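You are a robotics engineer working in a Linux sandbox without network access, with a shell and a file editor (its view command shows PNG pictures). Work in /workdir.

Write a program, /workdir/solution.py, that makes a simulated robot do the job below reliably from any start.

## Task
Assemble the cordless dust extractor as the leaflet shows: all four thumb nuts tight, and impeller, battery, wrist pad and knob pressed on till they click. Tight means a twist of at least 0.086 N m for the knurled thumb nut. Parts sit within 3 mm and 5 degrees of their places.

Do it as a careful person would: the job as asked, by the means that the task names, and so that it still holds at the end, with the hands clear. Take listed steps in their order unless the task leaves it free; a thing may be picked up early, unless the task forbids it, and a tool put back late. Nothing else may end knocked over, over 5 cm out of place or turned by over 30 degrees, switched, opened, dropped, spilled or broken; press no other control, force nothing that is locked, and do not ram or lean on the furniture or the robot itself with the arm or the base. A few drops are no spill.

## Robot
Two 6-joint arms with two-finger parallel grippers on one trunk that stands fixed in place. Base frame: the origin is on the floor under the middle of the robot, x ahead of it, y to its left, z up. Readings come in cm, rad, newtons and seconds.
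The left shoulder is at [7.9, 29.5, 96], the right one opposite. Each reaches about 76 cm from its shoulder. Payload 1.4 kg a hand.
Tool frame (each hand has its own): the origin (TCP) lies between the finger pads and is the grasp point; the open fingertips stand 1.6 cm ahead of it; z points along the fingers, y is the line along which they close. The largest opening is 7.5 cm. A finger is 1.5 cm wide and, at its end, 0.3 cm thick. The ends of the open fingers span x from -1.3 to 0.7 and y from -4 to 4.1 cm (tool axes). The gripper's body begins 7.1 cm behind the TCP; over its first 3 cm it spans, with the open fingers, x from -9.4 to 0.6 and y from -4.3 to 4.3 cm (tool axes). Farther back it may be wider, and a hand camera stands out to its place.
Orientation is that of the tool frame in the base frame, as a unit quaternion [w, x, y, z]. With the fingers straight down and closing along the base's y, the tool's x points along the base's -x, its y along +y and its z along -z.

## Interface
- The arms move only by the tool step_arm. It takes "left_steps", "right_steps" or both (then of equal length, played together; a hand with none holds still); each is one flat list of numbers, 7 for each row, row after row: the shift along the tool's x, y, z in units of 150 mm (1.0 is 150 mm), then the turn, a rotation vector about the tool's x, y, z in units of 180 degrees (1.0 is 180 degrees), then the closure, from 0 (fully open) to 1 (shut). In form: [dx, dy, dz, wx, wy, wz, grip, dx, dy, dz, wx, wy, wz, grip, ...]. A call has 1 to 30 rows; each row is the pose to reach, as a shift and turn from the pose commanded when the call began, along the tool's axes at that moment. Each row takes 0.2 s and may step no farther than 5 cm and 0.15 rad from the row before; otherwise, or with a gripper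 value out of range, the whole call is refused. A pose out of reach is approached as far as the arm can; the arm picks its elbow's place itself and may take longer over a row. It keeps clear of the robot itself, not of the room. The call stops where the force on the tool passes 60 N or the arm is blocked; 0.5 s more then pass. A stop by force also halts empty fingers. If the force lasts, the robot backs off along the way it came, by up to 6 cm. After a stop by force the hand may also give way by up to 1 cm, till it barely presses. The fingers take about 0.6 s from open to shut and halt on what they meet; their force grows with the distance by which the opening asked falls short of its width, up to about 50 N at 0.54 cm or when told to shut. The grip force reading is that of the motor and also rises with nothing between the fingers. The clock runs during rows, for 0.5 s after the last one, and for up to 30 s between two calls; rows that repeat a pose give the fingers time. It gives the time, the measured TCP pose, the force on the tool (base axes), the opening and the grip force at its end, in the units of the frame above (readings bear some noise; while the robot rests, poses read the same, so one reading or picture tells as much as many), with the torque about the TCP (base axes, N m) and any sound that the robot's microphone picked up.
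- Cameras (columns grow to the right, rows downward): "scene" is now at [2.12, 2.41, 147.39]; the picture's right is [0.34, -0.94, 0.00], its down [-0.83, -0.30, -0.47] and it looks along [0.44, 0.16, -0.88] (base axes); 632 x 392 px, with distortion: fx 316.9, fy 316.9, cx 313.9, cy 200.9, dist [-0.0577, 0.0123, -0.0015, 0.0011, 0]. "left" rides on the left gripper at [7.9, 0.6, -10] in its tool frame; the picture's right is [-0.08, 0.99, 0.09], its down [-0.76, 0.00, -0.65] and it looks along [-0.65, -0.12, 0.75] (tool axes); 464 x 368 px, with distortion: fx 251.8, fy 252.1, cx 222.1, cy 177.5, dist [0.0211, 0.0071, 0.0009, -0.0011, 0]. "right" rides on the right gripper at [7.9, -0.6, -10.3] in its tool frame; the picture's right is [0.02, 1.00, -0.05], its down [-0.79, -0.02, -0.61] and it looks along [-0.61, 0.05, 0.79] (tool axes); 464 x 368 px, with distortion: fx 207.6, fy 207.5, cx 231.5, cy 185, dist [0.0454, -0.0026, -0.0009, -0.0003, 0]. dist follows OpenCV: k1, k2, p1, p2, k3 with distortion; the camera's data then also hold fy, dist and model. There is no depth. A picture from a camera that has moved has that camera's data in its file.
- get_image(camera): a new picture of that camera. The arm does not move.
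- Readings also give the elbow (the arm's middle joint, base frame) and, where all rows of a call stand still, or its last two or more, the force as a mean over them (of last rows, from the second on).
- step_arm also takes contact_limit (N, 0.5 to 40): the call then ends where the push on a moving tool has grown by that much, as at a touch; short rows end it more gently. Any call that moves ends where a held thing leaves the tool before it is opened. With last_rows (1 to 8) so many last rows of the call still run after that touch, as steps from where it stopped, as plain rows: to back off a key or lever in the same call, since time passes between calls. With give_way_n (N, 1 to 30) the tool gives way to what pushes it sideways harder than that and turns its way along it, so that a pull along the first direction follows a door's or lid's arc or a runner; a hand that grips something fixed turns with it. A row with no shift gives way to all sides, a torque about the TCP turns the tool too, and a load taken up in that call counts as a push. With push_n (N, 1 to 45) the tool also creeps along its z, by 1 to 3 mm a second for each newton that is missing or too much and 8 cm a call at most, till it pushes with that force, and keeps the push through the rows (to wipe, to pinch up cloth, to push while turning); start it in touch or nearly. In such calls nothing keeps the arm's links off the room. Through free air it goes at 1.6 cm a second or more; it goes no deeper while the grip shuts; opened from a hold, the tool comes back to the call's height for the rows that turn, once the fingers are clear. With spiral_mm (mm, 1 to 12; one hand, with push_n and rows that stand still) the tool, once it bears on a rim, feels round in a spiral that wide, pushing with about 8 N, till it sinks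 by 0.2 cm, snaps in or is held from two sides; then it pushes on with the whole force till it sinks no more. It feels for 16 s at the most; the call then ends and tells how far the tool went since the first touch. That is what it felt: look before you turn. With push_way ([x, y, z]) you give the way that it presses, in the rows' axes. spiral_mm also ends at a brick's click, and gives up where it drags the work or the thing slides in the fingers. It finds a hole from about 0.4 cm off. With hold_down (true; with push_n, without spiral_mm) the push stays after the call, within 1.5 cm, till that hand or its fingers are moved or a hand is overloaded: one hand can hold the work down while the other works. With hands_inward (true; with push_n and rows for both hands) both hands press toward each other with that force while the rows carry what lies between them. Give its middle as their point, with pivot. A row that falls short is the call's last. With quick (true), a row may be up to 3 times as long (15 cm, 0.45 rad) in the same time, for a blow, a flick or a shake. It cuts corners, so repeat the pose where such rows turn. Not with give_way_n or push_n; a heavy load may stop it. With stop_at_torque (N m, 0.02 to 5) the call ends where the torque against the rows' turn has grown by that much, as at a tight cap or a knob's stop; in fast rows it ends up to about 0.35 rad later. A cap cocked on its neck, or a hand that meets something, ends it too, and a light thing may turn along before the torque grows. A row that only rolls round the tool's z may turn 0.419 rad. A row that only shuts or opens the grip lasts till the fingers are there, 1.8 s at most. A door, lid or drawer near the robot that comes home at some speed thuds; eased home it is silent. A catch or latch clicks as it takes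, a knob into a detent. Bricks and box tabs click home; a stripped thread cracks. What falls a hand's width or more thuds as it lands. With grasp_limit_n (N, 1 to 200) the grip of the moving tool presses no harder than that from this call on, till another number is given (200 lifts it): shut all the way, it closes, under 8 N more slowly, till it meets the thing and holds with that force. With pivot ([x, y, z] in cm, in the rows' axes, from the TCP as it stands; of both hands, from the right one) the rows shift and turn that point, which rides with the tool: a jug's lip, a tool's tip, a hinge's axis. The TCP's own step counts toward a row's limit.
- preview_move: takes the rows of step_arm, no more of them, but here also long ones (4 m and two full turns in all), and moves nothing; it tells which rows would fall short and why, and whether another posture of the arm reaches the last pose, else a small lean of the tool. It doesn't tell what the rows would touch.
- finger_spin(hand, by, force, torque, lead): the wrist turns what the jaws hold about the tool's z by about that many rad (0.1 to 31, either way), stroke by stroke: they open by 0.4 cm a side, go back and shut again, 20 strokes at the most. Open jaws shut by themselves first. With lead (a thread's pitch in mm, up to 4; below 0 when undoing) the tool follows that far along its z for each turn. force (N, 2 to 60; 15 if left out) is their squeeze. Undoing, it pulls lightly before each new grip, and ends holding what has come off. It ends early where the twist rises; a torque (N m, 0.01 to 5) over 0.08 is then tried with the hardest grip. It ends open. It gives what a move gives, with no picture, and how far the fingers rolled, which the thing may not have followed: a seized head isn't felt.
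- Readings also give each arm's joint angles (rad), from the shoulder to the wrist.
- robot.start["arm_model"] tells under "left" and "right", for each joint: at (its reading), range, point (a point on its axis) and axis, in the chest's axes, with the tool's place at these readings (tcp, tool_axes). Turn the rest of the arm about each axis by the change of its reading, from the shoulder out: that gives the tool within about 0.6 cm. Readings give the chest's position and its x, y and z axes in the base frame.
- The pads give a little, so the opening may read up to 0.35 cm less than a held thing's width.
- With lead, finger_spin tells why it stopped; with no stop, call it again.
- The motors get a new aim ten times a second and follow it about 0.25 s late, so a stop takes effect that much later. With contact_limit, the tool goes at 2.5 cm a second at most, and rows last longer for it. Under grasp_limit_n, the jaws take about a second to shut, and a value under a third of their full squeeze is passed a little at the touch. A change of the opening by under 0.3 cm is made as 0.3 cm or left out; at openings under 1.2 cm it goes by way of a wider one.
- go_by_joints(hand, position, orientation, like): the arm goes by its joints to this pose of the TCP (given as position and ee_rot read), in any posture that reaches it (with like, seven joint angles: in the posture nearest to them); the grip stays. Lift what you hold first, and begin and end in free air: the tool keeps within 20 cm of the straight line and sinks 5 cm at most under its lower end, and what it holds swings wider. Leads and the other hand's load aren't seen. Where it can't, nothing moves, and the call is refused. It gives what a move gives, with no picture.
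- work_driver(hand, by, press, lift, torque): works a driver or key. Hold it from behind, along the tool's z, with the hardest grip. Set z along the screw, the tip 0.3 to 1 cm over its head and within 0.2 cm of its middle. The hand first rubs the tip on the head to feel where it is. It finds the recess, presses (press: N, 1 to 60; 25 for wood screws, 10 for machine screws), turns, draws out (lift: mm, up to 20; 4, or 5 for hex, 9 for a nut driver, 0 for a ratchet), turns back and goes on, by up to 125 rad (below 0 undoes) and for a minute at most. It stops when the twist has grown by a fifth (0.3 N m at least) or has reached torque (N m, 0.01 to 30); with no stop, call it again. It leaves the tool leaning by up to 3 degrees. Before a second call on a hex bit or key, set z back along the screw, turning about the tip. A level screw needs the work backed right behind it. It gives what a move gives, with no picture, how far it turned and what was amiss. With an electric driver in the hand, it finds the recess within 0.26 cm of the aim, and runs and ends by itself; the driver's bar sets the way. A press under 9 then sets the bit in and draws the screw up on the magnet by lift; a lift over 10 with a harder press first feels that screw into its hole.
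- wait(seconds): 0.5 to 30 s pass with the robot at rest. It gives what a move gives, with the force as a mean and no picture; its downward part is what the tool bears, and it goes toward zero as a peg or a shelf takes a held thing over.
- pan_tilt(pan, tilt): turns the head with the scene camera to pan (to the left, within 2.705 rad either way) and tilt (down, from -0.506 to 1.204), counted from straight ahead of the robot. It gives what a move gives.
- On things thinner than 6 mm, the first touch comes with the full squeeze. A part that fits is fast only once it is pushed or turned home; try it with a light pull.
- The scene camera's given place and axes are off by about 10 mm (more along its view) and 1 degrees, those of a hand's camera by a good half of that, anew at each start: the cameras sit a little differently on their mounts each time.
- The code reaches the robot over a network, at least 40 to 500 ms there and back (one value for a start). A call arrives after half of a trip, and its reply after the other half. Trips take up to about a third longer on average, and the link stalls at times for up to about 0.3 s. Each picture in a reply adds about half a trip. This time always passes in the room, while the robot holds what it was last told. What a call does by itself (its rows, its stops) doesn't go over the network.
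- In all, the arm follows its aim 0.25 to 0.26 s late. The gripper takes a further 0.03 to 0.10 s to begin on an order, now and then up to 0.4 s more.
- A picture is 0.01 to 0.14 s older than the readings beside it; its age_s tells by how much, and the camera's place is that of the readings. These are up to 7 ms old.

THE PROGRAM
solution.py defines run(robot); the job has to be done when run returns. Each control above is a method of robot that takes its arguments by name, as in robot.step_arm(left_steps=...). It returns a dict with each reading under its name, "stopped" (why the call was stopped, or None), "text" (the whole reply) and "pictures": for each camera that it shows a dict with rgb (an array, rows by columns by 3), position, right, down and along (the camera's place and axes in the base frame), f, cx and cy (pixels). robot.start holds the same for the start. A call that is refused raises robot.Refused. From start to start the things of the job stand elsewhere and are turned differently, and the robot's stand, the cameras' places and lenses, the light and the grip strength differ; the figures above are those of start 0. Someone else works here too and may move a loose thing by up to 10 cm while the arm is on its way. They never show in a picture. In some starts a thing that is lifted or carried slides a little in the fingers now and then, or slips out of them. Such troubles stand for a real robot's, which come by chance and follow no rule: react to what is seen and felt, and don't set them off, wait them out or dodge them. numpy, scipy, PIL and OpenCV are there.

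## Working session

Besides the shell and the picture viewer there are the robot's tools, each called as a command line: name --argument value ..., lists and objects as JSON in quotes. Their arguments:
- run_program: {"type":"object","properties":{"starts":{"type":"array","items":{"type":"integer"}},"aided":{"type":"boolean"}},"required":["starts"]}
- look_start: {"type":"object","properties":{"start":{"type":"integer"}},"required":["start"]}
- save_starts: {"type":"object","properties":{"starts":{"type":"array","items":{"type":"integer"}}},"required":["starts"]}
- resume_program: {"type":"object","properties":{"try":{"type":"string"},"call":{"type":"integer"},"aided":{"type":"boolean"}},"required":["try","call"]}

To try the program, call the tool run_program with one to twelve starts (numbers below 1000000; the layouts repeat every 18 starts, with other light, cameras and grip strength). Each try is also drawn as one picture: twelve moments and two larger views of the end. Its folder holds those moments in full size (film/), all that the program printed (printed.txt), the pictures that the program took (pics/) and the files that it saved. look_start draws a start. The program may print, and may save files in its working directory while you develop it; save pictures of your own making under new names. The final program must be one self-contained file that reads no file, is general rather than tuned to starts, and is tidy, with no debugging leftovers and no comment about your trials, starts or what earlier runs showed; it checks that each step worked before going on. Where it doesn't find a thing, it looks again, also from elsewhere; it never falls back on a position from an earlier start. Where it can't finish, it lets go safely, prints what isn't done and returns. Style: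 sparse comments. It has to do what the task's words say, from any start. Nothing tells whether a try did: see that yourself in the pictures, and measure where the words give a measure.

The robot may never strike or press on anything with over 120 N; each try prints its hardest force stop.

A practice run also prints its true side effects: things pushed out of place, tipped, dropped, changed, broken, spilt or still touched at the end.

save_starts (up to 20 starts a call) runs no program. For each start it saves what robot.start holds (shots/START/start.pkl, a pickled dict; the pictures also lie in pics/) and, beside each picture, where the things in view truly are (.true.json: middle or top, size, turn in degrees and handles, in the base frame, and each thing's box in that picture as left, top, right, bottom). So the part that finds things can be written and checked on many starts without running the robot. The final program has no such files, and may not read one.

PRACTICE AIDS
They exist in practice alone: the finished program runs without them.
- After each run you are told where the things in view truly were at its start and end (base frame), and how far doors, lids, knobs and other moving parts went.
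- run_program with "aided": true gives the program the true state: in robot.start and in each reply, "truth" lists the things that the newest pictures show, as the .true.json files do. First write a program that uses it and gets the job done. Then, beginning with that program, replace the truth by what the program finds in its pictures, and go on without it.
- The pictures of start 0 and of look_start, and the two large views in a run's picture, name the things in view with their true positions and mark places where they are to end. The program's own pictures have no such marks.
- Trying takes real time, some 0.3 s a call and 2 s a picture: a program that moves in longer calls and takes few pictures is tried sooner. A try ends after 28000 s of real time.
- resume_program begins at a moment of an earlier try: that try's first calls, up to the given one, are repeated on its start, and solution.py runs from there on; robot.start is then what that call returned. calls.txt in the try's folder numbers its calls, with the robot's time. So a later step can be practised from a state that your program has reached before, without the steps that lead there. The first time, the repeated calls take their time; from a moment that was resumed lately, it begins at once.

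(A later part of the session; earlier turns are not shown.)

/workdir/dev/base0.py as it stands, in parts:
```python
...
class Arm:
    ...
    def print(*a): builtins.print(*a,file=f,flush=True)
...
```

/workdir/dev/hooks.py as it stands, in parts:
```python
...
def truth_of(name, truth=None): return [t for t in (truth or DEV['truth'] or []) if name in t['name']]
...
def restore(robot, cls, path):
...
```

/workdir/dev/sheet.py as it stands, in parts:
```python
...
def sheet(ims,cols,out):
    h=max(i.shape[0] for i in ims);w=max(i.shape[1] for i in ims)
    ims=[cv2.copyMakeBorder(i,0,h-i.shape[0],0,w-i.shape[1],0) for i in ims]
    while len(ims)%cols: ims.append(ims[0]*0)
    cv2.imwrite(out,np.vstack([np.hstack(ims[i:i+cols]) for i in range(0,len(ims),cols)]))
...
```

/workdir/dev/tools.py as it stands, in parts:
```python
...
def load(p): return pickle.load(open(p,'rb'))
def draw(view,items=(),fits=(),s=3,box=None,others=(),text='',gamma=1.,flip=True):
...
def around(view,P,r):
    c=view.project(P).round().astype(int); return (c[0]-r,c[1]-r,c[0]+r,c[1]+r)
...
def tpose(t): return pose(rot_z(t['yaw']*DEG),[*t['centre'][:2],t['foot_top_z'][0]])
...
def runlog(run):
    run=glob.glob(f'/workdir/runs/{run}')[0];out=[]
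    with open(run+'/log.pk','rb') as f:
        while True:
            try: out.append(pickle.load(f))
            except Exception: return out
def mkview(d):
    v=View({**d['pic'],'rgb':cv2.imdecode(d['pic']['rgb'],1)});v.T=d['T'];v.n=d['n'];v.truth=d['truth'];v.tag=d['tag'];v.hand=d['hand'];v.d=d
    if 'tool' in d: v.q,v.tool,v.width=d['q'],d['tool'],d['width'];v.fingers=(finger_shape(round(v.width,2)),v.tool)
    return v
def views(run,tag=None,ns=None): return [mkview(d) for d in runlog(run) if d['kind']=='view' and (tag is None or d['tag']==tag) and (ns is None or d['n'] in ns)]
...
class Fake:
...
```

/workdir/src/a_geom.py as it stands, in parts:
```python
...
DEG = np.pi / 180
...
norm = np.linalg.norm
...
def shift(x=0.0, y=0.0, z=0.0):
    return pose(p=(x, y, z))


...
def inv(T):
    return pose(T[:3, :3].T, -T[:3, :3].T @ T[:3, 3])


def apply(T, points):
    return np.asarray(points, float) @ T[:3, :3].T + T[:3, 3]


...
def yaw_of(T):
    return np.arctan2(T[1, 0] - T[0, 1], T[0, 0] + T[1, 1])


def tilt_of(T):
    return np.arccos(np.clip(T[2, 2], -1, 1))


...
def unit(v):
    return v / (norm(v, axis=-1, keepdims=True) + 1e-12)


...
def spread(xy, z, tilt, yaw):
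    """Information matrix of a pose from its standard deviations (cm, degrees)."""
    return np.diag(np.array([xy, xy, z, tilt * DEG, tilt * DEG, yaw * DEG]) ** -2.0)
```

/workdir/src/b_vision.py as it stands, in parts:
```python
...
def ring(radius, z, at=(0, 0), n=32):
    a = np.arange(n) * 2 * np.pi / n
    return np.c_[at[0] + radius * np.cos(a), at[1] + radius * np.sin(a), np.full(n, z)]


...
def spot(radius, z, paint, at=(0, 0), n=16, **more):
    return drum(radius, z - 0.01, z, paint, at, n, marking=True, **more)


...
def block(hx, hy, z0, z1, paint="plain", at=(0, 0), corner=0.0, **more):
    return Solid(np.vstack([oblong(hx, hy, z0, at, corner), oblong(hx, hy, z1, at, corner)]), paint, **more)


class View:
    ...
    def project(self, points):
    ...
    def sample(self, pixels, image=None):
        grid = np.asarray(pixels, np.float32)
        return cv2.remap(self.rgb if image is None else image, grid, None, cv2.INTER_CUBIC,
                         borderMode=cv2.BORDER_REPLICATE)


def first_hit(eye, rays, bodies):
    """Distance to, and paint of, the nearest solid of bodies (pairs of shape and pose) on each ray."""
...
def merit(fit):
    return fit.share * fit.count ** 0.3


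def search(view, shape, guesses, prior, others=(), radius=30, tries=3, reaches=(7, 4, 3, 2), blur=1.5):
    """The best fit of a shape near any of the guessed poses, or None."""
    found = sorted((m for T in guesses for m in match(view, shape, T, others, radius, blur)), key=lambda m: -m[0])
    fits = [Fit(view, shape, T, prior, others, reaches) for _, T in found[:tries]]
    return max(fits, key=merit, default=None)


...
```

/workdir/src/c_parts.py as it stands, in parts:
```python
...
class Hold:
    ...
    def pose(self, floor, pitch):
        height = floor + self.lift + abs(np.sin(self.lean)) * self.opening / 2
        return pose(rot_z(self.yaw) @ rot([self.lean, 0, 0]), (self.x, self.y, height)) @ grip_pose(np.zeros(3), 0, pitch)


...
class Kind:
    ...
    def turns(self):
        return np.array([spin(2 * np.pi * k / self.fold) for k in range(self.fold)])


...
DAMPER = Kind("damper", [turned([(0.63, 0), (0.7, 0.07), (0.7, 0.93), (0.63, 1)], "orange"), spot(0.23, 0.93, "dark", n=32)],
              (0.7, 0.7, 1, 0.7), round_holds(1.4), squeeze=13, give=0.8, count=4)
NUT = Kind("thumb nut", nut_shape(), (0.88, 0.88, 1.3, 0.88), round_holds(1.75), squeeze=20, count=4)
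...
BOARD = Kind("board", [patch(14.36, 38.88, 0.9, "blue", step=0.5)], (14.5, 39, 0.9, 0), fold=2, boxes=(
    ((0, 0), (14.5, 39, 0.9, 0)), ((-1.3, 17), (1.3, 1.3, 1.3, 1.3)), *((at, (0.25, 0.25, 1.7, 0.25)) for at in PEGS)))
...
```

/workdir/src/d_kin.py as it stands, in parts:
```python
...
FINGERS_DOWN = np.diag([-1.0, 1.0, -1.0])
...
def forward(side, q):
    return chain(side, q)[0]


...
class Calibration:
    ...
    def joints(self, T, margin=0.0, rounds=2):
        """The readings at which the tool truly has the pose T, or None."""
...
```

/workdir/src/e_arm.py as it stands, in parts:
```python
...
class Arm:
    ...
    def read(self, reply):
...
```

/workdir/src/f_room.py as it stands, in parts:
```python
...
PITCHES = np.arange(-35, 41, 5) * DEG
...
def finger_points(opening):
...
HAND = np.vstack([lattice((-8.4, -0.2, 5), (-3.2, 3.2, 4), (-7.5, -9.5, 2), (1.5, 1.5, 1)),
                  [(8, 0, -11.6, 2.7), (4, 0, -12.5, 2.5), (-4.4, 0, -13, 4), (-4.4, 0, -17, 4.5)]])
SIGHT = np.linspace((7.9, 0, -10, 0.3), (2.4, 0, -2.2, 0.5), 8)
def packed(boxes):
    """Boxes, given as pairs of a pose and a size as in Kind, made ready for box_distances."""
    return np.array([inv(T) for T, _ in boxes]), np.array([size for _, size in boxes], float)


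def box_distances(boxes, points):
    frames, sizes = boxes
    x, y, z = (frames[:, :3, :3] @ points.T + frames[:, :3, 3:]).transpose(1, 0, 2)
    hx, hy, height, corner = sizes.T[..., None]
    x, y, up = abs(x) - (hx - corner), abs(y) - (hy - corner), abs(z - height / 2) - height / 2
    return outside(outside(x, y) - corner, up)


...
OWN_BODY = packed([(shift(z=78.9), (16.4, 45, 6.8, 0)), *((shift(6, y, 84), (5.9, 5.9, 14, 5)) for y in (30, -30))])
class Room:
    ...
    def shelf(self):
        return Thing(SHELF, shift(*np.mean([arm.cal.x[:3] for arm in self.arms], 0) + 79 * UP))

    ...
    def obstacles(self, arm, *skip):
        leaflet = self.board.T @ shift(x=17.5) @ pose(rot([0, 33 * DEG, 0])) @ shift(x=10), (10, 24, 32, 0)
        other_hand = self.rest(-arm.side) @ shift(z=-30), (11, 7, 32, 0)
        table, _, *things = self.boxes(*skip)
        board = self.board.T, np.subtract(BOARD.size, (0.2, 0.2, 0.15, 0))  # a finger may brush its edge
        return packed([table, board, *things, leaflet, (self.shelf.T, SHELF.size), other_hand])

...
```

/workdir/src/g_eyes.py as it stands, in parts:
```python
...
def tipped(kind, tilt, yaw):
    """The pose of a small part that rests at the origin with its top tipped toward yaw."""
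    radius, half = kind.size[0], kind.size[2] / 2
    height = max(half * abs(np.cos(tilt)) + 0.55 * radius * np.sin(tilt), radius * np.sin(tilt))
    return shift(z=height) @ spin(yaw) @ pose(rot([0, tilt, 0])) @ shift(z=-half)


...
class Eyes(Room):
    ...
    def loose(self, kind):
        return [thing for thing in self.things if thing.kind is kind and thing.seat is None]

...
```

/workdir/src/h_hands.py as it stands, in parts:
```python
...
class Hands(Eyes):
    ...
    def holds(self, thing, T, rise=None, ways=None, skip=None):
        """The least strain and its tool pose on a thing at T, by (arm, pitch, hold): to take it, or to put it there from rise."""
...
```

```bash
cd /workdir; dev/track 033_start81 chassis 0 2500 0.3 90; W=150 dev/lg 033_start81 852 1110 'PICK|SEEK|small|TROUBLE|STAND|loose|SET|gripped|dipped'; dev/multi 033 81:113,114,118,119,120,121 size=310 cols=3
```

```text
7 0  [39.8, 0.8, 78.0] y -94.0 t 0
555 89 tighten [41.6, 3.8, 78.0] y -67.0 t 0
 852.7 TROUBLE the nut does not sit in its place
 870.4 SEEK nut [48.92 2.95 74.86]
 878.5 small nut 0.32 0.72 (46.02 3.90 79.96 | 10.8 -37.6 y-74.0) True
 878.5 small nut 0.31 0.7 (45.98 3.89 79.96 | 11.8 -37.3 y-72.5) False
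 878.5 small nut 0.27 0.67 (46.01 3.90 79.96 | 11.1 -37.5 y-73.6) False
 878.5 small nut 0.17 0.78 (33.36 4.91 75.93 | -36.6 -13.9 y-159.2) True
 878.5 small nut 0.1 0.66 (42.65 -9.82 76.01 | 41.3 -39.7 y-43.8) True
 878.5 small nut 0.08 0.7 (49.37 -15.27 75.45 | -20.0 33.6 y120.8) True
 878.5 STAND UP 15.13 43.01 [106.04 20. 90. -20. ]
 878.5 PICK nut right (46.02 3.90 79.96 | 10.8 -37.6 y-74.0) pitch 20.0 1
 902.6 loose 120 nut (0.56, 36, '[0 -5.4 -5.7 | 0 0 -0.2]')
 907.6 loose 121 nut (0.34, 31, '[5.4 1.4 -0.6 | 0 0.0 -0.4]')
 907.6 TROUBLE the nut is not where it was
 927.0 SEEK nut [48.92 2.95 74.86]
 935.2 small nut 0.12 0.67 (33.32 4.95 75.92 | -36.8 -13.5 y-159.9) True
 935.2 small nut 0.09 0.66 (49.63 -14.07 76.00 | -40.6 -40.4 y-135.1) True
 961.5 small nut 0.15 0.68 (21.89 36.26 75.28 | 0 0.0 y-0.1) True
 961.5 small nut 0.11 0.66 (23.24 39.32 75.62 | -34.8 -17.8 y-152.9) True
 979.4 small nut 0.12 0.73 (21.75 35.64 76.16 | -16.3 54.9 y106.5) True
 979.4 small nut 0.11 0.67 (23.12 39.77 75.62 | 10.3 -37.7 y-74.8) True
1010.8 small nut 0.13 0.73 (23.30 39.56 75.62 | -28.5 -26.8 y-136.7) True
1010.8 small nut 0.11 0.7 (23.77 38.35 75.61 | -33.6 -20.0 y-149.3) True
1010.8 small nut 0.1 0.73 (22.49 34.88 76.16 | -6.3 56.9 y96.3) True
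1027.7 PICK nut right (17.70 -28.89 73.36 | 0 0 y0.2) pitch 30.07 0.0
1053.8 loose 138 nut (0.86, 64, '[2.3 -0.1 0.2 | 0 0 0.0]')
1057.7 loose 139 nut (0.89, 64, '[0.2 -1.2 0.2 | 0 0 -0.0]')
1059.6 dipped [4.4 0.4 1.7 | -0.2 -0.6 -0.2]
1061.6 gripped 1.67 17.6 [0 0 0.2 | 0 0.1 -0.0]
1063.1 SET DOWN nut (32.31 -6.30 74.26 | 0 0 y150.0)
1078.5 SEEK nut [48.92 2.95 74.86]
```

View /workdir/v/a.png

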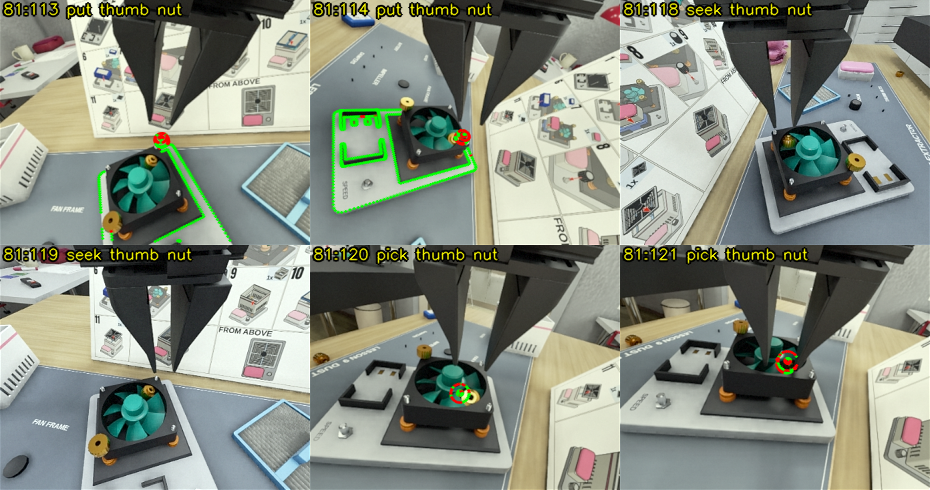

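```bash
cd /workdir; W=150 dev/lg 033_start85 1313 1411 'PICK|SEEK|small|TROUBLE|STAND|loose|SET|held'; dev/track 033_start85 nut 0 1800 0.3 76 | tail -n +4; W=150 dev/lg 033_start85 1003 1040 'loose'
```

```text
1313.0 STAND UP 13.84 90.04 [330. -35. 60. 40.]
1313.0 PICK nut right (17.72 7.06 74.43 | -57.3 -1.1 y-178.9) pitch 35.0 3.0
1336.8 loose 135 nut (0.84, 71, '[0.8 1.8 0.1 | 0 0 -0.7]')
1342.9 loose 136 nut (0.61, 39, '[0.1 0.3 0 | 0 0 1.1]')
1348.0 SET DOWN nut (32.72 2.14 76.07 | 19.3 -26.0 y9.3)
1359.7 SEEK nut [32.52 1.51 75.05]
1366.7 small nut 0.46 0.86 (32.65 1.35 74.45 | 0 0 y0.2) True
1366.7 small nut 0.28 0.93 (41.36 9.02 77.32 | -27.7 50.2 y118.9) False
1366.7 small nut 0.17 0.83 (46.21 -12.12 75.60 | -27.5 -27.8 y-134.7) True
1366.7 PICK nut left (32.65 1.35 74.45 | 0 0 y0.2) pitch 9.99 0.0
1393.0 loose 139 nut (0.69, 77, '[-0.4 2.5 -0.8 | 0 0 -0.0]')
1394.8 loose 140 nut (0.65, 72, '[-0.1 0.5 0.4 | 0 0 -0.0]')
1403.1 held 141 nut 0.69 60 [0.7 0.3 -0.1 | 0 0 0.0]
1408.7 held 142 nut 0.49 42 [-0.3 -0.3 0.1 | 0 0 0.0]
1410.5 held 143 nut 0.6 52 [0.4 0.3 -0.1 | 0 0 0.0]
6 0  [23.3, -10.0, 75.1] y 159.0 t 0
1363 137 seek thumb nut [32.5, 0.7, 75.1] y 155.0 t 180
1564 181 seek thumb nut [22.8, -3.0, 75.3] y 178.0 t 90
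1616 187 seek thumb nut [21.9, 5.6, 75.1] y -114.0 t 0
1011.7 loose 114 nut (0.97, 109, '[4.2 -0.3 1.3 | 0 0 0.0]')
1014.5 loose 115 nut (0.82, 95, '[0 -0.4 0.1 | 0 0 0.0]')
```

```bash
cd /workdir; cat src/b_vision.py | sed -n 95,290p
```

```text
    """A picture with its lens; T is the pose of the camera in the frame that things are given in."""

    def __init__(self, picture):
        self.rgb = np.asarray(picture["rgb"], np.float32)
        self.focal = np.array([picture["f"], picture.get("fy", picture["f"])])
        self.middle = np.array([picture["cx"], picture["cy"]])
        self.dist = np.asarray(picture.get("dist", np.zeros(5)), float)
        u, _, vt = np.linalg.svd(np.c_[picture["right"], picture["down"], picture["along"]])
        self.given = pose(u @ vt, picture["position"])
        self.T = self.given
        self.slopes, self.fingers = {}, ([], np.eye(4))
        self.size = np.array(self.rgb.shape[1::-1])

    def project(self, points):
        c = (np.asarray(points, float) - self.T[:3, 3]) @ self.T[:3, :3]
        depth = np.maximum(c[..., 2], 1e-3)
        x, y = np.clip(c[..., 0] / depth, -2, 2), np.clip(c[..., 1] / depth, -2, 2)
        k1, k2, p1, p2, k3 = self.dist
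        r2 = np.minimum(x * x + y * y, 2.6)
        k = 1 + r2 * (k1 + r2 * (k2 + r2 * k3))
        bent = np.stack([x * k + 2 * p1 * x * y + p2 * (r2 + 2 * x * x),
                         y * k + p1 * (r2 + 2 * y * y) + 2 * p2 * x * y], -1)
        return bent * self.focal + self.middle

    def rays(self, pixels):
        flat = ((np.asarray(pixels, float) - self.middle) / self.focal).reshape(-1, 1, 2)
        xy = cv2.undistortPoints(flat, np.eye(3), self.dist)[:, 0]
        return unit(np.c_[xy, np.ones(len(xy))]) @ self.T[:3, :3].T

    def on_level(self, pixels, z):
        rays = self.rays(pixels)
        return self.T[:3, 3] + rays * ((z - self.T[2, 3]) / np.minimum(rays[:, 2:], -1e-3))

    def inside(self, pixels, margin=3):
        return ((pixels > margin) & (pixels < self.size - 1 - margin)).all(-1)

    def sample(self, pixels, image=None):
        grid = np.asarray(pixels, np.float32)
        return cv2.remap(self.rgb if image is None else image, grid, None, cv2.INTER_CUBIC,
                         borderMode=cv2.BORDER_REPLICATE)


def first_hit(eye, rays, bodies):
    """Distance to, and paint of, the nearest solid of bodies (pairs of shape and pose) on each ray."""
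    reach, paint = np.full(len(rays), np.inf), np.full(len(rays), -1)
    for shape, T in bodies:
        local_eye, local_rays = (eye - T[:3, 3]) @ T[:3, :3], rays @ T[:3, :3]
        for solid in shape:
            if not solid.marking:
                t = solid.hit(local_eye, local_rays)
                paint[t < reach] = solid.paint
                reach = np.minimum(reach, t)
    return reach, paint


def outline(view, shape, T, others=()):
    """The visible outline of a shape: its own points, their outward pixel normals and their paints."""
    eye = apply(inv(T), view.T[:3, 3])
    rows = []
    for solid in shape:
        p, along, one, other = solid.edges.transpose(1, 0, 2)
        sight = p - eye
        rim = (one * sight).sum(1) * (other * sight).sum(1) < 0
        out = unit(np.cross(along[rim], sight[rim]))
        out *= np.sign((out * (p[rim] - solid.centre)).sum(1))[:, None]
        rows.append(np.c_[p[rim], along[rim], out, np.tile([solid.paint, solid.marking], (rim.sum(), 1))])
    rows = np.vstack(rows)
    rows = rows[view.inside(view.project(apply(T, rows[:, :3])), 5)]
    p, along, out, paint, marking = rows[:, :3], rows[:, 3:6], rows[:, 6:9], rows[:, 9].astype(int), rows[:, 10] > 0
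    depth = norm(p - eye, axis=1)
    pixel = (depth / view.focal[0])[:, None]
    seen = np.ones(len(p), bool)
    glaring = [solid for solid in shape if solid.paint == MIRROR]
    for offset, bodies in ((2.0, [(shape, T), *others]), (0.1, [(shape, T)]), (-2.0, [(glaring, T), *others])):
        reach, behind = first_hit(view.T[:3, 3], unit(p + offset * pixel * out - eye) @ T[:3, :3].T, bodies)
        seen &= reach > depth - 0.1 - 3 * abs(offset) * pixel[:, 0]
        if offset > 0:
            seen &= (behind != paint) | marking
    p, along, out = p[seen], along[seen], out[seen]
    at = view.project(apply(T, p))
    tangent = unit(view.project(apply(T, p + 0.01 * along)) - at)
    normal = tangent[:, ::-1] * [1, -1]
    normal *= np.sign((normal * (view.project(apply(T, p + 0.01 * out)) - at)).sum(1))[:, None]
    return p, normal, paint[seen]


def edge_strength(view, at, normal, paint, steps):
    """How much each step along each normal looks like the edge of that paint (grey levels a pixel)."""
    line = at[:, None] + normal[:, None] * np.r_[steps[0] - 0.5, steps, steps[-1] + 0.5][:, None]
    side = (normal[:, ::-1] * [0.8, -0.8])[:, None]
    colour = (view.sample(line - side) + view.sample(line) + view.sample(line + side)) / 3
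    fall = colour[:, :-2] - colour[:, 2:]
    strength = np.einsum("nsc,nc->ns", fall, PAINT_MIX[paint])
    strength[paint == MIRROR] = norm(fall[paint == MIRROR], axis=2) / 2
    return strength


def find_edges(view, at, normal, paint, reach):
    steps = np.arange(-reach - 1, reach + 1.01, 0.5)
    strength = edge_strength(view, at, normal, paint, steps)
    a, b, c = strength[:, :-2], strength[:, 1:-1], strength[:, 2:]
    merit = np.sqrt(np.maximum(b, 0)) * (b >= a) * (b > c) * np.exp(-0.5 * (steps[1:-1] / reach) ** 2)
    n, k = np.arange(len(at)), merit.argmax(1)
    a, b, c = a[n, k], b[n, k], c[n, k]
    offset = steps[k + 1] + 0.25 * np.clip((a - c) / np.minimum(a - 2 * b + c, -1e-6), -1, 1)
    return offset, np.clip((b - 2) / 8, 0, 1) * (merit[n, k] > 0)


class Fit:
    """A shape's pose T from its outline in a view. info weighs it; share is the part of the outline found."""

    def __init__(self, view, shape, T, prior, others=(), reaches=(8, 5, 3, 2), mean=None):
        mean = T if mean is None else mean
        self.T, self.info, self.share, self.count, self.eye = T, np.zeros((6, 6)), 0.0, 0, view.T[:3, 3]
        for reach in reaches:
            p, normal, paint = outline(view, shape, T, others)
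            if len(p) < 8:
                return
            at = view.project(apply(T, p))
            offset, trust = find_edges(view, at, normal, paint, reach)
            goal = (at * normal).sum(1) + offset
            for width in (1.0, 0.5, 0.3, 0.25):
                world = apply(T, p)
                now = (view.project(world) * normal).sum(1)
                slope = (((view.project(world + 1e-3 * np.eye(3)[:, None]) * normal).sum(2) - now) / 1e-3).T
                J = np.c_[slope, np.cross(world - T[:3, 3], slope)]
                miss = goal - now
                weight = trust / (1 + (miss / (width * reach)) ** 2) ** 2 / (0.3 * reach) ** 2
                info = J.T @ (J * weight[:, None])
                T = nudge(T, np.linalg.solve(info + prior, J.T @ (weight * miss) + prior @ gap(mean, T)))
        found = (abs(miss) < 0.9) & (trust > 0.2)
        self.T, self.info, self.share, self.count = T, info, found.mean(), found.sum()
        self.points, self.normal, self.miss, self.trust = p, normal, miss, trust  #dev


def slopes(view, paint, blur):
    """Picture of the direction in which a paint fades, as complex numbers of length up to 1."""
    if (paint, blur) not in view.slopes:
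        level = cv2.GaussianBlur(view.rgb @ PAINT_MIX[paint].astype(np.float32), (0, 0), blur)
        g = -(cv2.Sobel(level, -1, 1, 0) + 1j * cv2.Sobel(level, -1, 0, 1)) / 8
        view.slopes[paint, blur] = np.pad(g / (abs(g) + 4 / blur), 100)
    return view.slopes[paint, blur]


def match(view, shape, T, others, radius, blur=1.5, peaks=3):
    """Slides the outline over the picture by up to radius pixels; gives the best (score, pose) pairs."""
    p, normal, paint = outline(view, shape, T, others)
    if len(p) < 8:
        return []
    pick = np.linspace(0, len(p) - 1, min(len(p), 140)).astype(int)
    at = view.project(apply(T, p[pick])).round().astype(int) + 100
    r = int(min(radius, 99))
    score = np.zeros((2 * r + 1, 2 * r + 1), np.float32)
    for (u, v), n, k in zip(at, normal[pick], paint[pick]):
        g = slopes(view, 0 if k == MIRROR else k, blur)[v - r:v + r + 1, u - r:u + r + 1]
        agree = g.real * np.float32(n[0]) + g.imag * np.float32(n[1])
        score += agree * (agree if k == MIRROR else np.maximum(agree, 0))
    score /= len(pick)
    middle = apply(T, p.mean(0))
    pixel, distance = view.project(middle), norm(middle - view.T[:3, 3])
    found = []
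    for _ in range(peaks):
        v, u = np.unravel_index(score.argmax(), score.shape)
        moved = view.T[:3, 3] + view.rays(pixel + [u - r, v - r])[0] * distance
        found.append((float(score[v, u]), shift(*(moved - middle)) @ T))
        score[max(v - 4, 0):v + 5, max(u - 4, 0):u + 5] = 0
    return found


def merit(fit):
    return fit.share * fit.count ** 0.3


def search(view, shape, guesses, prior, others=(), radius=30, tries=3, reaches=(7, 4, 3, 2), blur=1.5):
    """The best fit of a shape near any of the guessed poses, or None."""
    found = sorted((m for T in guesses for m in match(view, shape, T, others, radius, blur)), key=lambda m: -m[0])
    fits = [Fit(view, shape, T, prior, others, reaches) for _, T in found[:tries]]
    return max(fits, key=merit, default=None)


def refine(view, shape, fit, prior, others=(), mean=None):
    """Shakes a fit out of a wrong set of edges, by trying it shifted, nearer, farther, turned and tilted."""
    mean = fit.T if mean is None else mean
    ray = unit(fit.T[:3, 3] - fit.eye)
    across = unit(np.cross(ray, UP))
    ahead, still = np.cross(UP, across), np.zeros(3)
    shakes = [(0.4 * ahead, still), (0.8 * ahead, still), (0.6 * across, still), (0.7 * ray, still),
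              (still, 0.05 * across), (0.5 * ray, 0.04 * across), (0.5 * ray, -0.04 * across), (still, 0.07 * UP)]
    while fit.share < 0.9:
        best = max((Fit(view, shape, nudge(fit.T, way * np.hstack(shake)), prior, others, (5, 3, 2, 2), mean)
                    for shake in shakes for way in (1, -1)), key=merit)
        if merit(best) <= 1.02 * merit(fit):
            break
        fit = best
    return fit
```

```bash
cd /workdir; cat > /tmp/a.py <<'E'
exec(open('/workdir/dev/tools.py').read())
L=runlog('033_start85'); ims=[]
for n,P in ((135,(17.8,7.2,74.4)),(137,(32.65,1.35,75)),(138,(32.65,1.35,75)),(139,(32.65,1.55,75)),(141,None),(114,None),(116,None),(187,(22,6.2,75))):
    v=[mkview(d) for d in L if d['kind']=='view' and d['n']==n][0]
    if P is None: P=apply([d for d in L if d['kind']=='fit' and d['n']==n and 'nut' in d['name']][0]['T'],(0,0,.6))
    ims.append(draw(v,s=3.8,box=around(v,np.array(P),30),text=str(n),gamma=.8))
sheet(ims,4,'/workdir/v/a.png')
E
python3 /tmp/a.py
```

```text
(no output)
```

View /workdir/v/a.png

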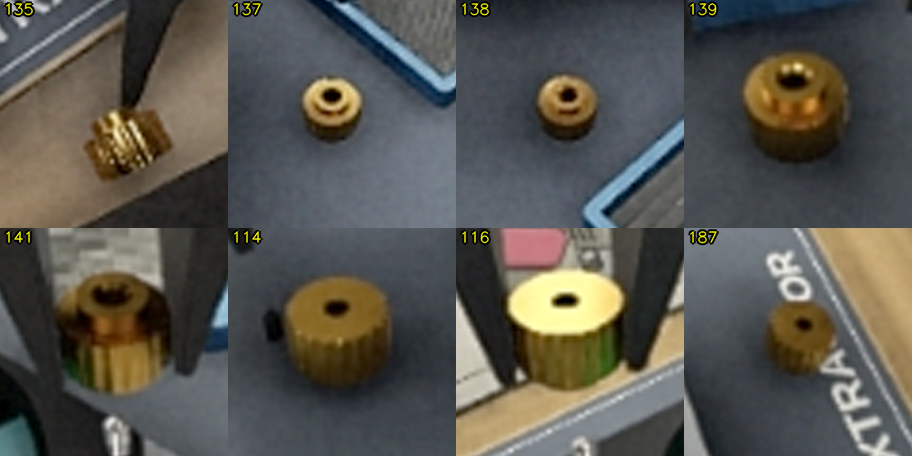

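```bash
cd /workdir; cat > /tmp/a.py <<'E'
exec(open('/workdir/dev/tools.py').read())
def rough(view,T):
    level=np.log(view.sample(view.project(apply(T,np.array([ring(r,1.28,n=24) for r in np.linspace(.42,.7,4)])))).sum(2).clip(0)+40)
    return level
out=[]
for run in sorted(glob.glob('/workdir/runs/0[23][0-9]_*/log.pk')):
    name=run.split('/')[-2]
    if name[:3]<'023': continue
    L=runlog(name); V={d['n']:d for d in L if d['kind']=='view'}
    for f in L:
        if f['kind']=='fit' and 'nut' in f['name'] and f['tag']=='pick thumb nut' and f['n'] in V and tilt_of(f['T'])<.3:
            d=V[f['n']]; ts=truth_of('nut',d['truth'] or [{'name':''}])
            if not ts: continue
            t=min(ts,key=lambda t:norm(t['centre']-f['T'][:3,3]))
            if norm((t['centre']-f['T'][:3,3])[:2])>3: continue
            v=mkview(d); l=rough(v,f['T'])
            P=apply(f['T'],np.array([ring(r,1.28,n=24) for r in np.linspace(.42,.7,4)])).reshape(-1,3); eye=v.T[:3,3]
            vis=(first_hit(eye,unit(P-eye),[v.fingers])[0]>norm(P-eye,axis=1)).reshape(4,24).all(0)
            out.append((t['tilt'],np.median(np.ptp(l,axis=0)),np.median(abs(l-np.median(l))),vis.mean(),name,f['n']))
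pickle.dump(out,open('/tmp/rough.pkl','wb'))
up=[o for o in out if o[0]<10]; print(len(up),np.percentile([o[1] for o in up],[50,90,99,100]),np.percentile([o[2] for o in up],[50,90,99,100]))
for o in sorted(up,key=lambda o:-o[1])[:6]+[o for o in out if o[0]>=10]: print(o[0],'%.2f %.2f %.2f'%o[1:4],*o[4:])
E
python3 /tmp/a.py
```

```text
159 [0.04 0.12 0.26 0.29] [0.03 0.18 0.48 0.53]
0 0.29 0.20 1.00 032_start62 108
0 0.27 0.19 1.00 032_start62 109
0 0.26 0.19 1.00 032_start62 107
0 0.25 0.18 1.00 032_start62 106
0 0.20 0.16 1.00 032_start62 110
0 0.17 0.24 1.00 032_start62 105
147 0.07 0.22 1.00 033_start81 123
147 0.09 0.12 1.00 033_start81 124
180 0.39 0.20 1.00 033_start85 139
180 0.47 0.19 1.00 033_start85 140
```

```bash
cd /workdir; sed -n 1,93p src/b_vision.py | grep -A7 -E "^def (spot|drum|turned)|^PAINT" | head -50; cat > /tmp/a.py <<'E'
exec(open('/workdir/dev/tools.py').read())
data=[]
for run in sorted(glob.glob('/workdir/runs/0[23][0-9]_*/log.pk')):
    name=run.split('/')[-2]
    if name[:3]<'023': continue
    L=runlog(name); V={d['n']:d for d in L if d['kind']=='view'}
    for f in L:
        if f['kind']=='fit' and 'nut' in f['name'] and (f['tag']=='pick thumb nut' or name=='033_start85' and 141<=f['n']<160) and f['n'] in V and tilt_of(f['T'])<.3:
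            d=V[f['n']]; ts=truth_of('nut',d['truth'] or [{'name':''}])
            if not ts: continue
            t=min(ts,key=lambda t:norm(t['centre']-f['T'][:3,3]))
            if norm((t['centre']-f['T'][:3,3])[:2])>3 or t['tilt']==147: continue
            data.append((t['tilt'],name,d,f['T']))
pickle.dump(data,open('/tmp/flip.pkl','wb'))
E
python3 /tmp/a.py; cat > /tmp/b.py <<'E'
exec(open('/workdir/dev/tools.py').read())
data=load('/tmp/flip.pkl')
for label,shape in (('old',NUT.shape),('hub',NUT.shape+[spot(0.47,-0.001,'mirror',n=32)])):
  out=[]
  for tilt,name,d,T in data:
    v=mkview(d); F=[search(v,shape,[shift(*T[:3,3])@tipped(NUT,a,0)],spread(1,.03,.1,.1),[v.fingers],10,2,(4,3,2)) for a in (0,np.pi)]
    out.append((tilt,F[0].share,F[1].share,merit(F[1])/merit(F[0]),name,d['n']))
  up=np.array([o[1:4] for o in out if o[0]<10]); dn=np.array([o[1:4] for o in out if o[0]>10])
  print(label,len(up),len(dn)); print(np.percentile(up,[0,5,50,95,100],axis=0).T.round(2)); print(np.percentile(dn,[0,5,50,95,100],axis=0).T.round(2))
E
python3 /tmp/b.py
```

```text
PAINTS = {
    "dark": (-.33, -.33, -.33), "light": (.33, .33, .33), "orange": (1, -1.1, 0), "brass": (.65, 0, -1.1),
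    "teal": (-1, .7, .3), "blue": (-.6, -.4, 1), "sky": (-.7, 0, 1), "pink": (.8, -1.2, .4), "paper": (.2, -.3, -.6),
    "white": (0, .25, .75), "mirror": (0, 0, 0), "plain": (0, 0, 0),
}
PAINT_NAMES = list(PAINTS)
PAINT_MIX = np.array(list(PAINTS.values()), float)
MIRROR = PAINT_NAMES.index("mirror")


class Solid:
    """A convex piece of a thing. A marking hides nothing; keep picks the edge points to follow."""

    def __init__(self, corners, paint="plain", marking=False, keep=None, step=0.2):
--
def turned(profile, paint, n=32, **more):
    return Solid(np.vstack([ring(radius, z, n=n) for radius, z in profile]), paint, **more)


def rounded(profile, paint, **more):
    return Solid(np.vstack([oblong(hx, hy, z, corner=corner) for hx, hy, corner, z in profile]), paint, **more)


def spot(radius, z, paint, at=(0, 0), n=16, **more):
    return drum(radius, z - 0.01, z, paint, at, n, marking=True, **more)


def patch(hx, hy, z, paint, at=(0, 0), corner=0.0, **more):
    return block(hx, hy, z - 0.01, z, paint, at, corner, marking=True, **more)


def drum(radius, z0, z1, paint="plain", at=(0, 0), n=32, **more):
    return Solid(np.vstack([ring(radius, z0, at, n), ring(radius, z1, at, n)]), paint, **more)


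def block(hx, hy, z0, z1, paint="plain", at=(0, 0), corner=0.0, **more):
    return Solid(np.vstack([oblong(hx, hy, z0, at, corner), oblong(hx, hy, z1, at, corner)]), paint, **more)


old 159 17
[[0.69 0.81 0.92 1.   1.  ]
 [0.39 0.51 0.64 0.74 0.81]
 [0.4  0.45 0.58 0.73 0.84]]
[[0.43 0.44 0.51 0.66 0.69]
 [0.57 0.59 0.69 0.88 0.91]
 [0.99 1.   1.33 1.54 1.62]]
hub 159 17
[[0.69 0.81 0.92 1.   1.  ]
 [0.29 0.36 0.56 0.68 0.7 ]
 [0.23 0.34 0.52 0.69 0.78]]
[[0.43 0.44 0.53 0.66 0.69]
 [0.51 0.54 0.62 0.75 0.77]
 [0.79 0.81 1.26 1.65 1.89]]
```

```bash
cd /workdir; W=130 dev/lg 033_start86 322 484 'PICK|line_up|TROUBLE|dipped|gripped|PECK' | awk 'NR<6||NR>9'; dev/rp 033_start86 380 386; echo; W=140 dev/lg 033_start78 2126 2400 'PICK|STAND|TROUBLE|SET DOWN|gripped|dipped'; dev/track 033_start78 knob 0 2400 0.3 77
```

```text
 322.7 PICK damper left (30.51 27.31 73.89 | 0 0 y-0.2) pitch 25.02 0.0
 329.2 line_up [24.6 -3.2 0 | -0.4 -6.5 -0.1] height 2.15 elbow 2.6
 343.7 line_up [5.9 -1.2 0 | -0.2 -0.8 -0.1] height 0.63 elbow 2.62
 358.1 line_up [5.4 -1.0 0 | -0.2 -1.0 -0.1] height 0.61 elbow 2.62
 369.2 line_up [5.4 -1.1 0 | -0.2 -1.0 -0.1] height 0.61 elbow 2.62
 425.1 line_up [5.3 -1.1 0 | -0.2 -0.9 -0.1] height 0.62 elbow 2.61
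 436.1 TROUBLE the hand does not come to rest over its aim
 444.5 PICK damper left (30.82 27.25 73.93 | 0 0 y-0.2) pitch 20.03 0.0
 450.7 line_up [18.6 -3.8 0 | -1.1 -6.2 -0.1] height 2.35 elbow 2.52
 456.6 line_up [0.8 0.8 0 | 0.3 0.1 -0.3] height 0.49 elbow 2.55
 458.8 dipped [0.7 -1.1 1.5 | -0.4 -0.4 0.4]
 461.0 gripped 1.08 18.4 [0.0 0.9 -0.1 | 0.3 0 0.1]
 468.3 line_up [1.4 -3.8 0 | -1.0 -1.7 -0.5] height 1.76 elbow 1.03
 474.0 line_up [-0.1 0.2 0 | -0.2 -0.3 0.2] height 0.81 elbow 1.07
 478.0 PECK 0 height 2.95 [-0.4 1.4 29.5 | 0.3 0 0.4] TRUE(0.1 0.5 28.0 y-6 t7)
380.4 a-m 0 0 0 -56 0 0 F -3 1 4 w 2.84 0.1 (30.41 27.56 76.24 | 21.5 -12.1 y-28.7) 
382.6 a-m 0 -1 0 -56 0 0 F -3 1 2 w 2.84 0.1 (30.42 27.56 76.24 | 21.5 -12.1 y-28.7) 
384.4 a-m 0 0 0 -56 0 0 F -1 1 2 w 2.84 0.0 (30.42 27.56 76.24 | 21.5 -12.1 y-28.7) 

2141.8 STAND UP 29.18 89.93 [352.51 20. 330. 20. ]
2141.8 PICK knob left (31.91 -9.37 76.62 | -56.8 7.5 y172.5) pitch 20.0 1
2170.8 dipped [1.4 -2.2 7.6 | -1.2 -0.6 1.5]
2172.9 gripped 2.11 27.7 [-0.3 1.1 0 | 0.3 0.1 0.0]
2174.6 SET DOWN knob (33.45 0.25 77.52 | -48.8 30.0 y147.4)
2191.5 STAND UP 9.49 90.02 [-30.03 -30. 30. 40. ]
2191.5 PICK knob right (33.21 0.62 77.52 | 49.6 -28.7 y-30.0) pitch 30.0 1
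2218.0 dipped [0.9 0.5 -1.4 | -0.3 -0.3 0.2]
2220.1 gripped 2.11 28.8 [-0.2 -0.1 0.4 | 0 0.1 -0.0]
2221.7 SET DOWN knob (46.22 -8.97 76.58 | 17.5 9.8 y30.0)
2241.4 STAND UP 30.8 179.99 [ 30. 40. 330. -35.]
2241.4 PICK knob right (45.64 -8.94 77.92 | 0 0.0 y14.7) pitch 40.0 1
2255.4 TROUBLE the knob is not where it was
2274.3 STAND UP 30.85 179.99 [ 60. 40. 330. -35.]
2274.3 PICK knob right (45.64 -9.12 77.92 | 0 0.0 y52.6) pitch 40.0 1
2292.7 dipped [-1.9 -0.2 -2.7 | -0.1 0.6 -0.1]
2294.9 gripped 2.07 28.0 [0.4 0.2 0.5 | 0 -0.1 0.0]
2296.4 SET DOWN knob (37.06 -20.43 75.68 | -48.1 27.2 y30.7)
2316.2 STAND UP 8.35 89.92 [330.27 40. 120. -35. ]
2316.2 PICK knob right (37.17 -20.18 77.52 | -49.8 28.4 y150.3) pitch 40.0 1
2337.9 dipped [-1.1 -0.8 -1.8 | 0.5 -0.2 0.1]
2340.1 gripped 2.11 28.2 [0.2 -0.2 0.2 | -0.1 -0.1 -0.0]
2341.6 SET DOWN knob (34.56 -9.22 75.49 | 7.3 -12.8 y-59.5)
2365.9 PICK knob left (35.18 -9.67 76.42 | -0.1 0 y0.0) pitch 25.0 0.0
2389.5 dipped [0.6 -1.0 1.2 | -0.3 -0.2 0.0]
2391.7 gripped 2.07 26.6 [-0.9 -0.2 0.3 | -0.1 0.3 -0.1]
1866 172 pick battery [31.6, -10.1, 75.9] y -96.0 t 89
2187 215 seek knob [34.2, -0.1, 76.8] y -121.0 t 89
2237 220 seek knob [46.1, -9.7, 76.4] y -61.0 t 180
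2312 231 seek knob [36.6, -20.4, 76.8] y -120.0 t 88
2362 236 seek knob [35.3, -10.3, 76.4] y 63.0 t 0
```

```bash
cd /workdir; W=150 dev/lg 033_start86 2116 2303 'PICK|TROUBLE|gripped|PECK|press|CONFIRM'; W=150 dev/lg 033_start82 90 278 'PICK|TROUBLE|PECK'; W=150 dev/lg 033_start78 1853 2126 'PICK|TROUBLE|PECK|press|CONFIRM|askew|TIPS';  W=150 dev/lg 033_start78 2553 2700 'PICK|TROUBLE|PECK|press|CONFIRM|askew|TIPS'
```

```text
2116.7 CONFIRM 201 battery (0.95, 159, 0.03, 0.7) TRUE(0.1 0.6 0 y180 t0)
2116.7 PICK wrist pad right (40.22 -30.02 74.81 | -0.1 0.2 y73.2) pitch 24.81 0.0
2137.2 gripped 5.04 29.3 [0.4 -0.1 0 | 0 -0.1 0.0]
2161.7 PECK 0 height 1.1 [-2.5 3.7 11.0 | 0.9 0.6 0.0] TRUE(-3.0 4.2 11.0 y-179 t1)
2182.2 PECK 1 height 1.1 [-1.6 3.7 11.0 | 0.8 0.4 -0.0] TRUE(-3.0 4.2 11.0 y180 t1)
2201.5 PECK 2 height 1.07 [-1.6 -1.4 10.7 | 0 0.6 0.3] TRUE(-3.8 -0.9 11.0 y180 t0)
2215.9 PECK 3 height 1.41 [-5.0 3.0 14.1 | 0.9 1.2 0.1] TRUE(-6.0 3.1 10.0 y180 t6)
2234.5 PECK 4 height 1.08 [-2.5 2.0 10.8 | 0.1 0.4 -0.3] TRUE(-4.0 3.1 11.0 y180 t0)
2257.7 PECK 5 height 1.03 [-2.0 2.8 10.3 | 0.6 0.8 -0.0] TRUE(-4.0 3.1 11.0 y180 t1)
2290.1 PECK 6 height 0.13 [1.2 0.1 1.3 | 0.2 -0.1 -0.3] TRUE(0.1 0.3 1.0 y180 t0)
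2294.7 press 20 0.68 [0, 0, 20] 
2298.6 press 33 0.6 [0, 0, 33] 
 90.6 PICK damper left (45.02 38.68 74.48 | 0 0 y0.1) pitch 25.01 0.0
 151.4 PECK 0 height 4.03 [-0.4 0.3 40.3 | 0.2 0.1 -0.1] TRUE(1.7 -0.3 40.0 y88 t0)
 162.3 PECK 1 height 4.0 [0.7 1.2 40.0 | 0.4 -0.2 0.0] TRUE(1.8 0.7 40.0 y88 t0)
 169.1 PECK 2 height 3.92 [0.8 0.8 39.2 | 0.4 -0.2 -0.1] TRUE(1.8 0.7 40.0 y87 t0)
 178.5 PECK 3 height 3.87 [-0.8 -1.5 38.7 | -0.1 0 0.2] TRUE(0.7 -1.2 40.0 y87 t0)
 197.7 PECK 4 height 2.44 [-2.4 0.1 24.4 | 0.2 0.3 0.2] TRUE(-0.2 -0.2 24.0 y87 t1)
 204.5 PICK damper left (37.77 9.15 73.58 | 0 0 y-0.1) pitch 30.02 0.0
 241.1 PECK 0 height 3.83 [-0.2 0 38.3 | 0.2 -0.1 0.1] TRUE(-0.3 -3.4 39.0 y35 t6)
 252.5 PECK 1 height 3.77 [-0.2 -0.8 37.7 | 0.1 0 -0.2] TRUE(-1.3 -3.3 39.0 y35 t5)
 271.3 PECK 2 height 2.46 [0.7 2.2 24.6 | 0.4 -0.1 -0.0] TRUE(1.0 -0.5 24.0 y36 t6)
1853.5 PICK battery left (36.01 43.04 76.42 | 0 -0.2 y5.6) pitch 15.04 0.0
1858.1 TROUBLE the battery is not where it was
1865.5 PICK battery left (38.81 33.82 76.41 | 0.1 -0.2 y-175.3) pitch 14.96 0.0
1897.1 PECK 0 height 1.04 [-0.4 0.3 10.4 | 0.1 0.9 0.1] TRUE(-2.9 -0.4 9.0 y0 t2)
1901.6 press 20 1.18 [0, 0, 20] 
1905.6 press 33 1.15 [0, 0, 33] 
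1910.3 press 44 1.13 [0, 0, 44] ['TRUE(-1.9 0.6 0 y0 t10)']
1916.3 press 54 1.12 [0, 0, 54] ['TRUE(-1.9 0.6 0 y0 t10)']
1921.2 TIPS left 30.0
1931.9 press 20 1.24 [0, 0, 20] 
1935.9 press 33 1.18 [0, 0, 33] 
1940.7 press 44 1.26 [0, 0, 44] ['TRUE(-0.9 0.2 0 y1 t10)']
1946.0 CONFIRM 185 battery (0.81, 135, 0.75, 4.9) TRUE(-0.9 0.2 0 y1 t10)
1954.2 CONFIRM 186 battery (0.86, 123, 0.71, 3.5) TRUE(-0.9 0.2 0 y1 t10)
1954.2 CONFIRM 187 battery (0.7, 100, 0.4, 6.6) TRUE(-0.9 0.2 0 y1 t10)
1954.2 askew ((0.9808917197452229), np.int64(154), '[-0.9 -2.1 7.6 | -8.9 0.5 0.4]')
1954.2 TROUBLE the battery did not click
1964.9 PICK battery left (47.64 9.10 78.59 | 0.5 8.9 y89.8) pitch 33.92 0.0
2009.4 PECK 0 height 0.69 [1.2 0.7 6.9 | -0.1 -0.1 0.1] TRUE(-0.9 0.6 6.0 y0 t0)
2013.9 press 20 0.67 [0, 0, 20] 
2018.4 CONFIRM 196 battery (0.99, 168, 0.03, 0.6) TRUE(0.1 0.3 0 y1 t0)
2018.4 PICK wrist pad right (43.18 -21.51 76.44 | -0.1 0.2 y97.8) pitch 29.84 0.0
2087.4 PECK 0 height 0.99 [1.9 -3.1 9.9 | -0.9 -0.4 0.1] TRUE(4.3 -3.6 11.0 y0 t1)
2107.4 PECK 1 height 0.09 [-1.2 -0.1 0.9 | -0.1 0.4 -0.1] TRUE(0.1 0.6 1.0 y0 t0)
2111.9 press 20 0.69 [0, 0, 20] 
2115.9 press 33 0.58 [0, 0, 33] 
2120.7 press 44 0.45 [0, 0, 44] ['TRUE(-0.9 -0.4 0 y0 t0)']
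2126.0 CONFIRM 208 wrist pad (0.93, 123, 0.01, 0.1) TRUE(-0.9 -0.4 0 y0 t0)
2553.6 CONFIRM 264 filter (0.95, 258, 0.11, 0.2) TRUE(-1.5 0 0 y0 t0)
2553.6 PICK grille right (56.82 -20.47 76.48 | -0.6 0.1 y38.9) pitch 25.56 0.0
2629.1 PECK 0 height 0.22 [-1.3 1.9 2.2 | 0.1 0.4 0.1] TRUE(-0.5 0 -1.0 y89 t3)
2649.0 PECK 1 height 0.32 [-1.7 1.7 3.2 | -0.1 0.5 0.2] TRUE(-0.4 -1.0 0 y89 t2)
2669.7 PECK 2 height 0.1 [-0.2 -0.1 1.0 | -0.4 0.1 0.2] TRUE(-1.4 -1.0 -1.0 y90 t0)
2672.9 CONFIRM 285 grille (0.89, 292, 0.03, 0.2) TRUE(-1.4 -1.0 -1.0 y90 t0)
```

```bash
cd /workdir; cat > /tmp/a.py <<'E'
exec(open('/workdir/dev/tools.py').read())
for run in sorted(glob.glob('/workdir/runs/033_*')):
    name=run.split('/')[-1]; H=restore(Fake(),Job,name+'/cp_s00'); v=views(name,ns=[0])[0]
    C=tpose(truth_of('chassis',v.truth)[0]); W=H.chassis.T@inv(C)
    edge=[block(16.2,40,6.59,6.6,'dark',keep=lambda x,y,z:(x>16)&(abs(y)<22),marking=True,step=.5)]
    f=search(v,edge,[H.shelf.T],np.diag(1/np.array([2,.01,.01,.001,.001,.03])**2),[],20)
    print(name,'true in mine',apply(W,(16.2,0,85.6)),yaw_of(W)/DEG,'| est',apply(H.shelf.T,(16.2,0,6.6)),'| arms',*[apply(a.cal.base,(16.2,15*a.side,85.6))[0].round(2) for a in H.arms],'| head %.2f %.1f %.2f'%(apply(f.T,(16.2,0,6.6))[0],yaw_of(f.T)/DEG,f.share))
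H=restore(Fake(),Job,'033_start76/cp_s03'); t=H.loose(DAMPER)[0]; arm=H.arms[0]; boxes=H.obstacles(arm,t)
for hold in DAMPER.holds[:6]:
  print(hold.x,hold.lift,hold.slack,end=': ')
  best=[]
  for pitch in PITCHES:
    for tool in DAMPER.turns@hold.pose(0,pitch):
        q=arm.cal.joints(t.T@tool,.08)
        if q is None: continue
        T=arm.cal.tool(q); told=forward(1,q); balls=np.vstack([HAND,SIGHT])
        a=(box_distances(boxes,apply(T,balls[:,:3]))-balls[:,3]).min(); b=(box_distances(OWN_BODY,apply(told,HAND[:,:3]))-HAND[:,3]).min()
        c=box_distances(packed([(H.board.T,BOARD.size)]),apply(T,finger_points(hold.opening))).min()
        best.append((min(a,b,c+.2),a,b,c,pitch/DEG,yaw_of(t.T@tool@pose(FINGERS_DOWN))/DEG))
  print(*[np.round(b,2) for b in sorted(best)[-2:]])
E
python3 /tmp/a.py
```

```text
033_start72 true in mine [16.91 -0.53 85.35] -0.61831934224568 | est [16.93  0.14 84.95] | arms 16.91 17.36 | head 17.17 -0.3 0.55
033_start76 true in mine [16.75  1.29 85.83] 0.5685972548219086 | est [17.01  0.92 85.83] | arms 18.07 16.24 | head 16.76 0.6 1.00
033_start78 true in mine [15.48  0.11 86.32] 1.3273839072392553 | est [15.91  0.49 85.82] | arms 15.4 16.67 | head 19.37 6.2 1.00
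033_start81 true in mine [16.75 -0.1  84.76] -0.09769699436449933 | est [16.18 -0.34 84.61] | arms 15.68 17.06 | head 16.72 0.3 1.00
033_start82 true in mine [16.91  0.78 85.88] 0.6166930021735548 | est [17.24  0.59 85.56] | arms 16.95 17.68 | head 23.11 4.9 0.98
033_start85 true in mine [16.42  0.7  85.55] 0.2048439798043484 | est [16.05  0.12 85.6 ] | arms 17.14 15.25 | head 16.44 0.4 0.94
033_start86 true in mine [16.19  0.36 85.89] -0.07227114235528537 | est [14.86  0.46 86.07] | arms 14.28 15.85 | head 16.31 0.5 0.41
033_start88 true in mine [16.96 -0.08 86.03] -0.19107044166046935 | est [17.14 -0.29 85.65] | arms 17.46 17.07 | head 21.48 5.0 0.95
0.0 0.0 1.4: [ -0.14  -0.12   0.78  -0.34 -30.    14.99] [ -0.07  -0.07   0.08  -0.2  -25.    -0.01]
0.0 0.0 0.7: [ -0.14  -0.12   0.78  -0.34 -30.    14.99] [ -0.07  -0.07   0.08  -0.2  -25.    -0.01]
-0.4 0.0 0.8: [  0.     0.     0.03  -0.09 -25.    -0.01] [  0.03   0.49   0.15  -0.17 -25.    14.99]
0 0.35 0.7: [  0.09   0.73   0.6   -0.11 -20.    44.99] [  0.16   0.32   0.42  -0.04 -20.    29.99]
-0.4 0.35 0.7: [  0.08   0.54   0.5   -0.12 -25.    14.99] [  0.16   0.5    0.59  -0.04 -20.    44.99]
0 0.5 0.7: [  0.23   0.93   0.7    0.03 -25.    14.99] [  0.31   0.32   0.58   0.11 -20.    29.99]
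```

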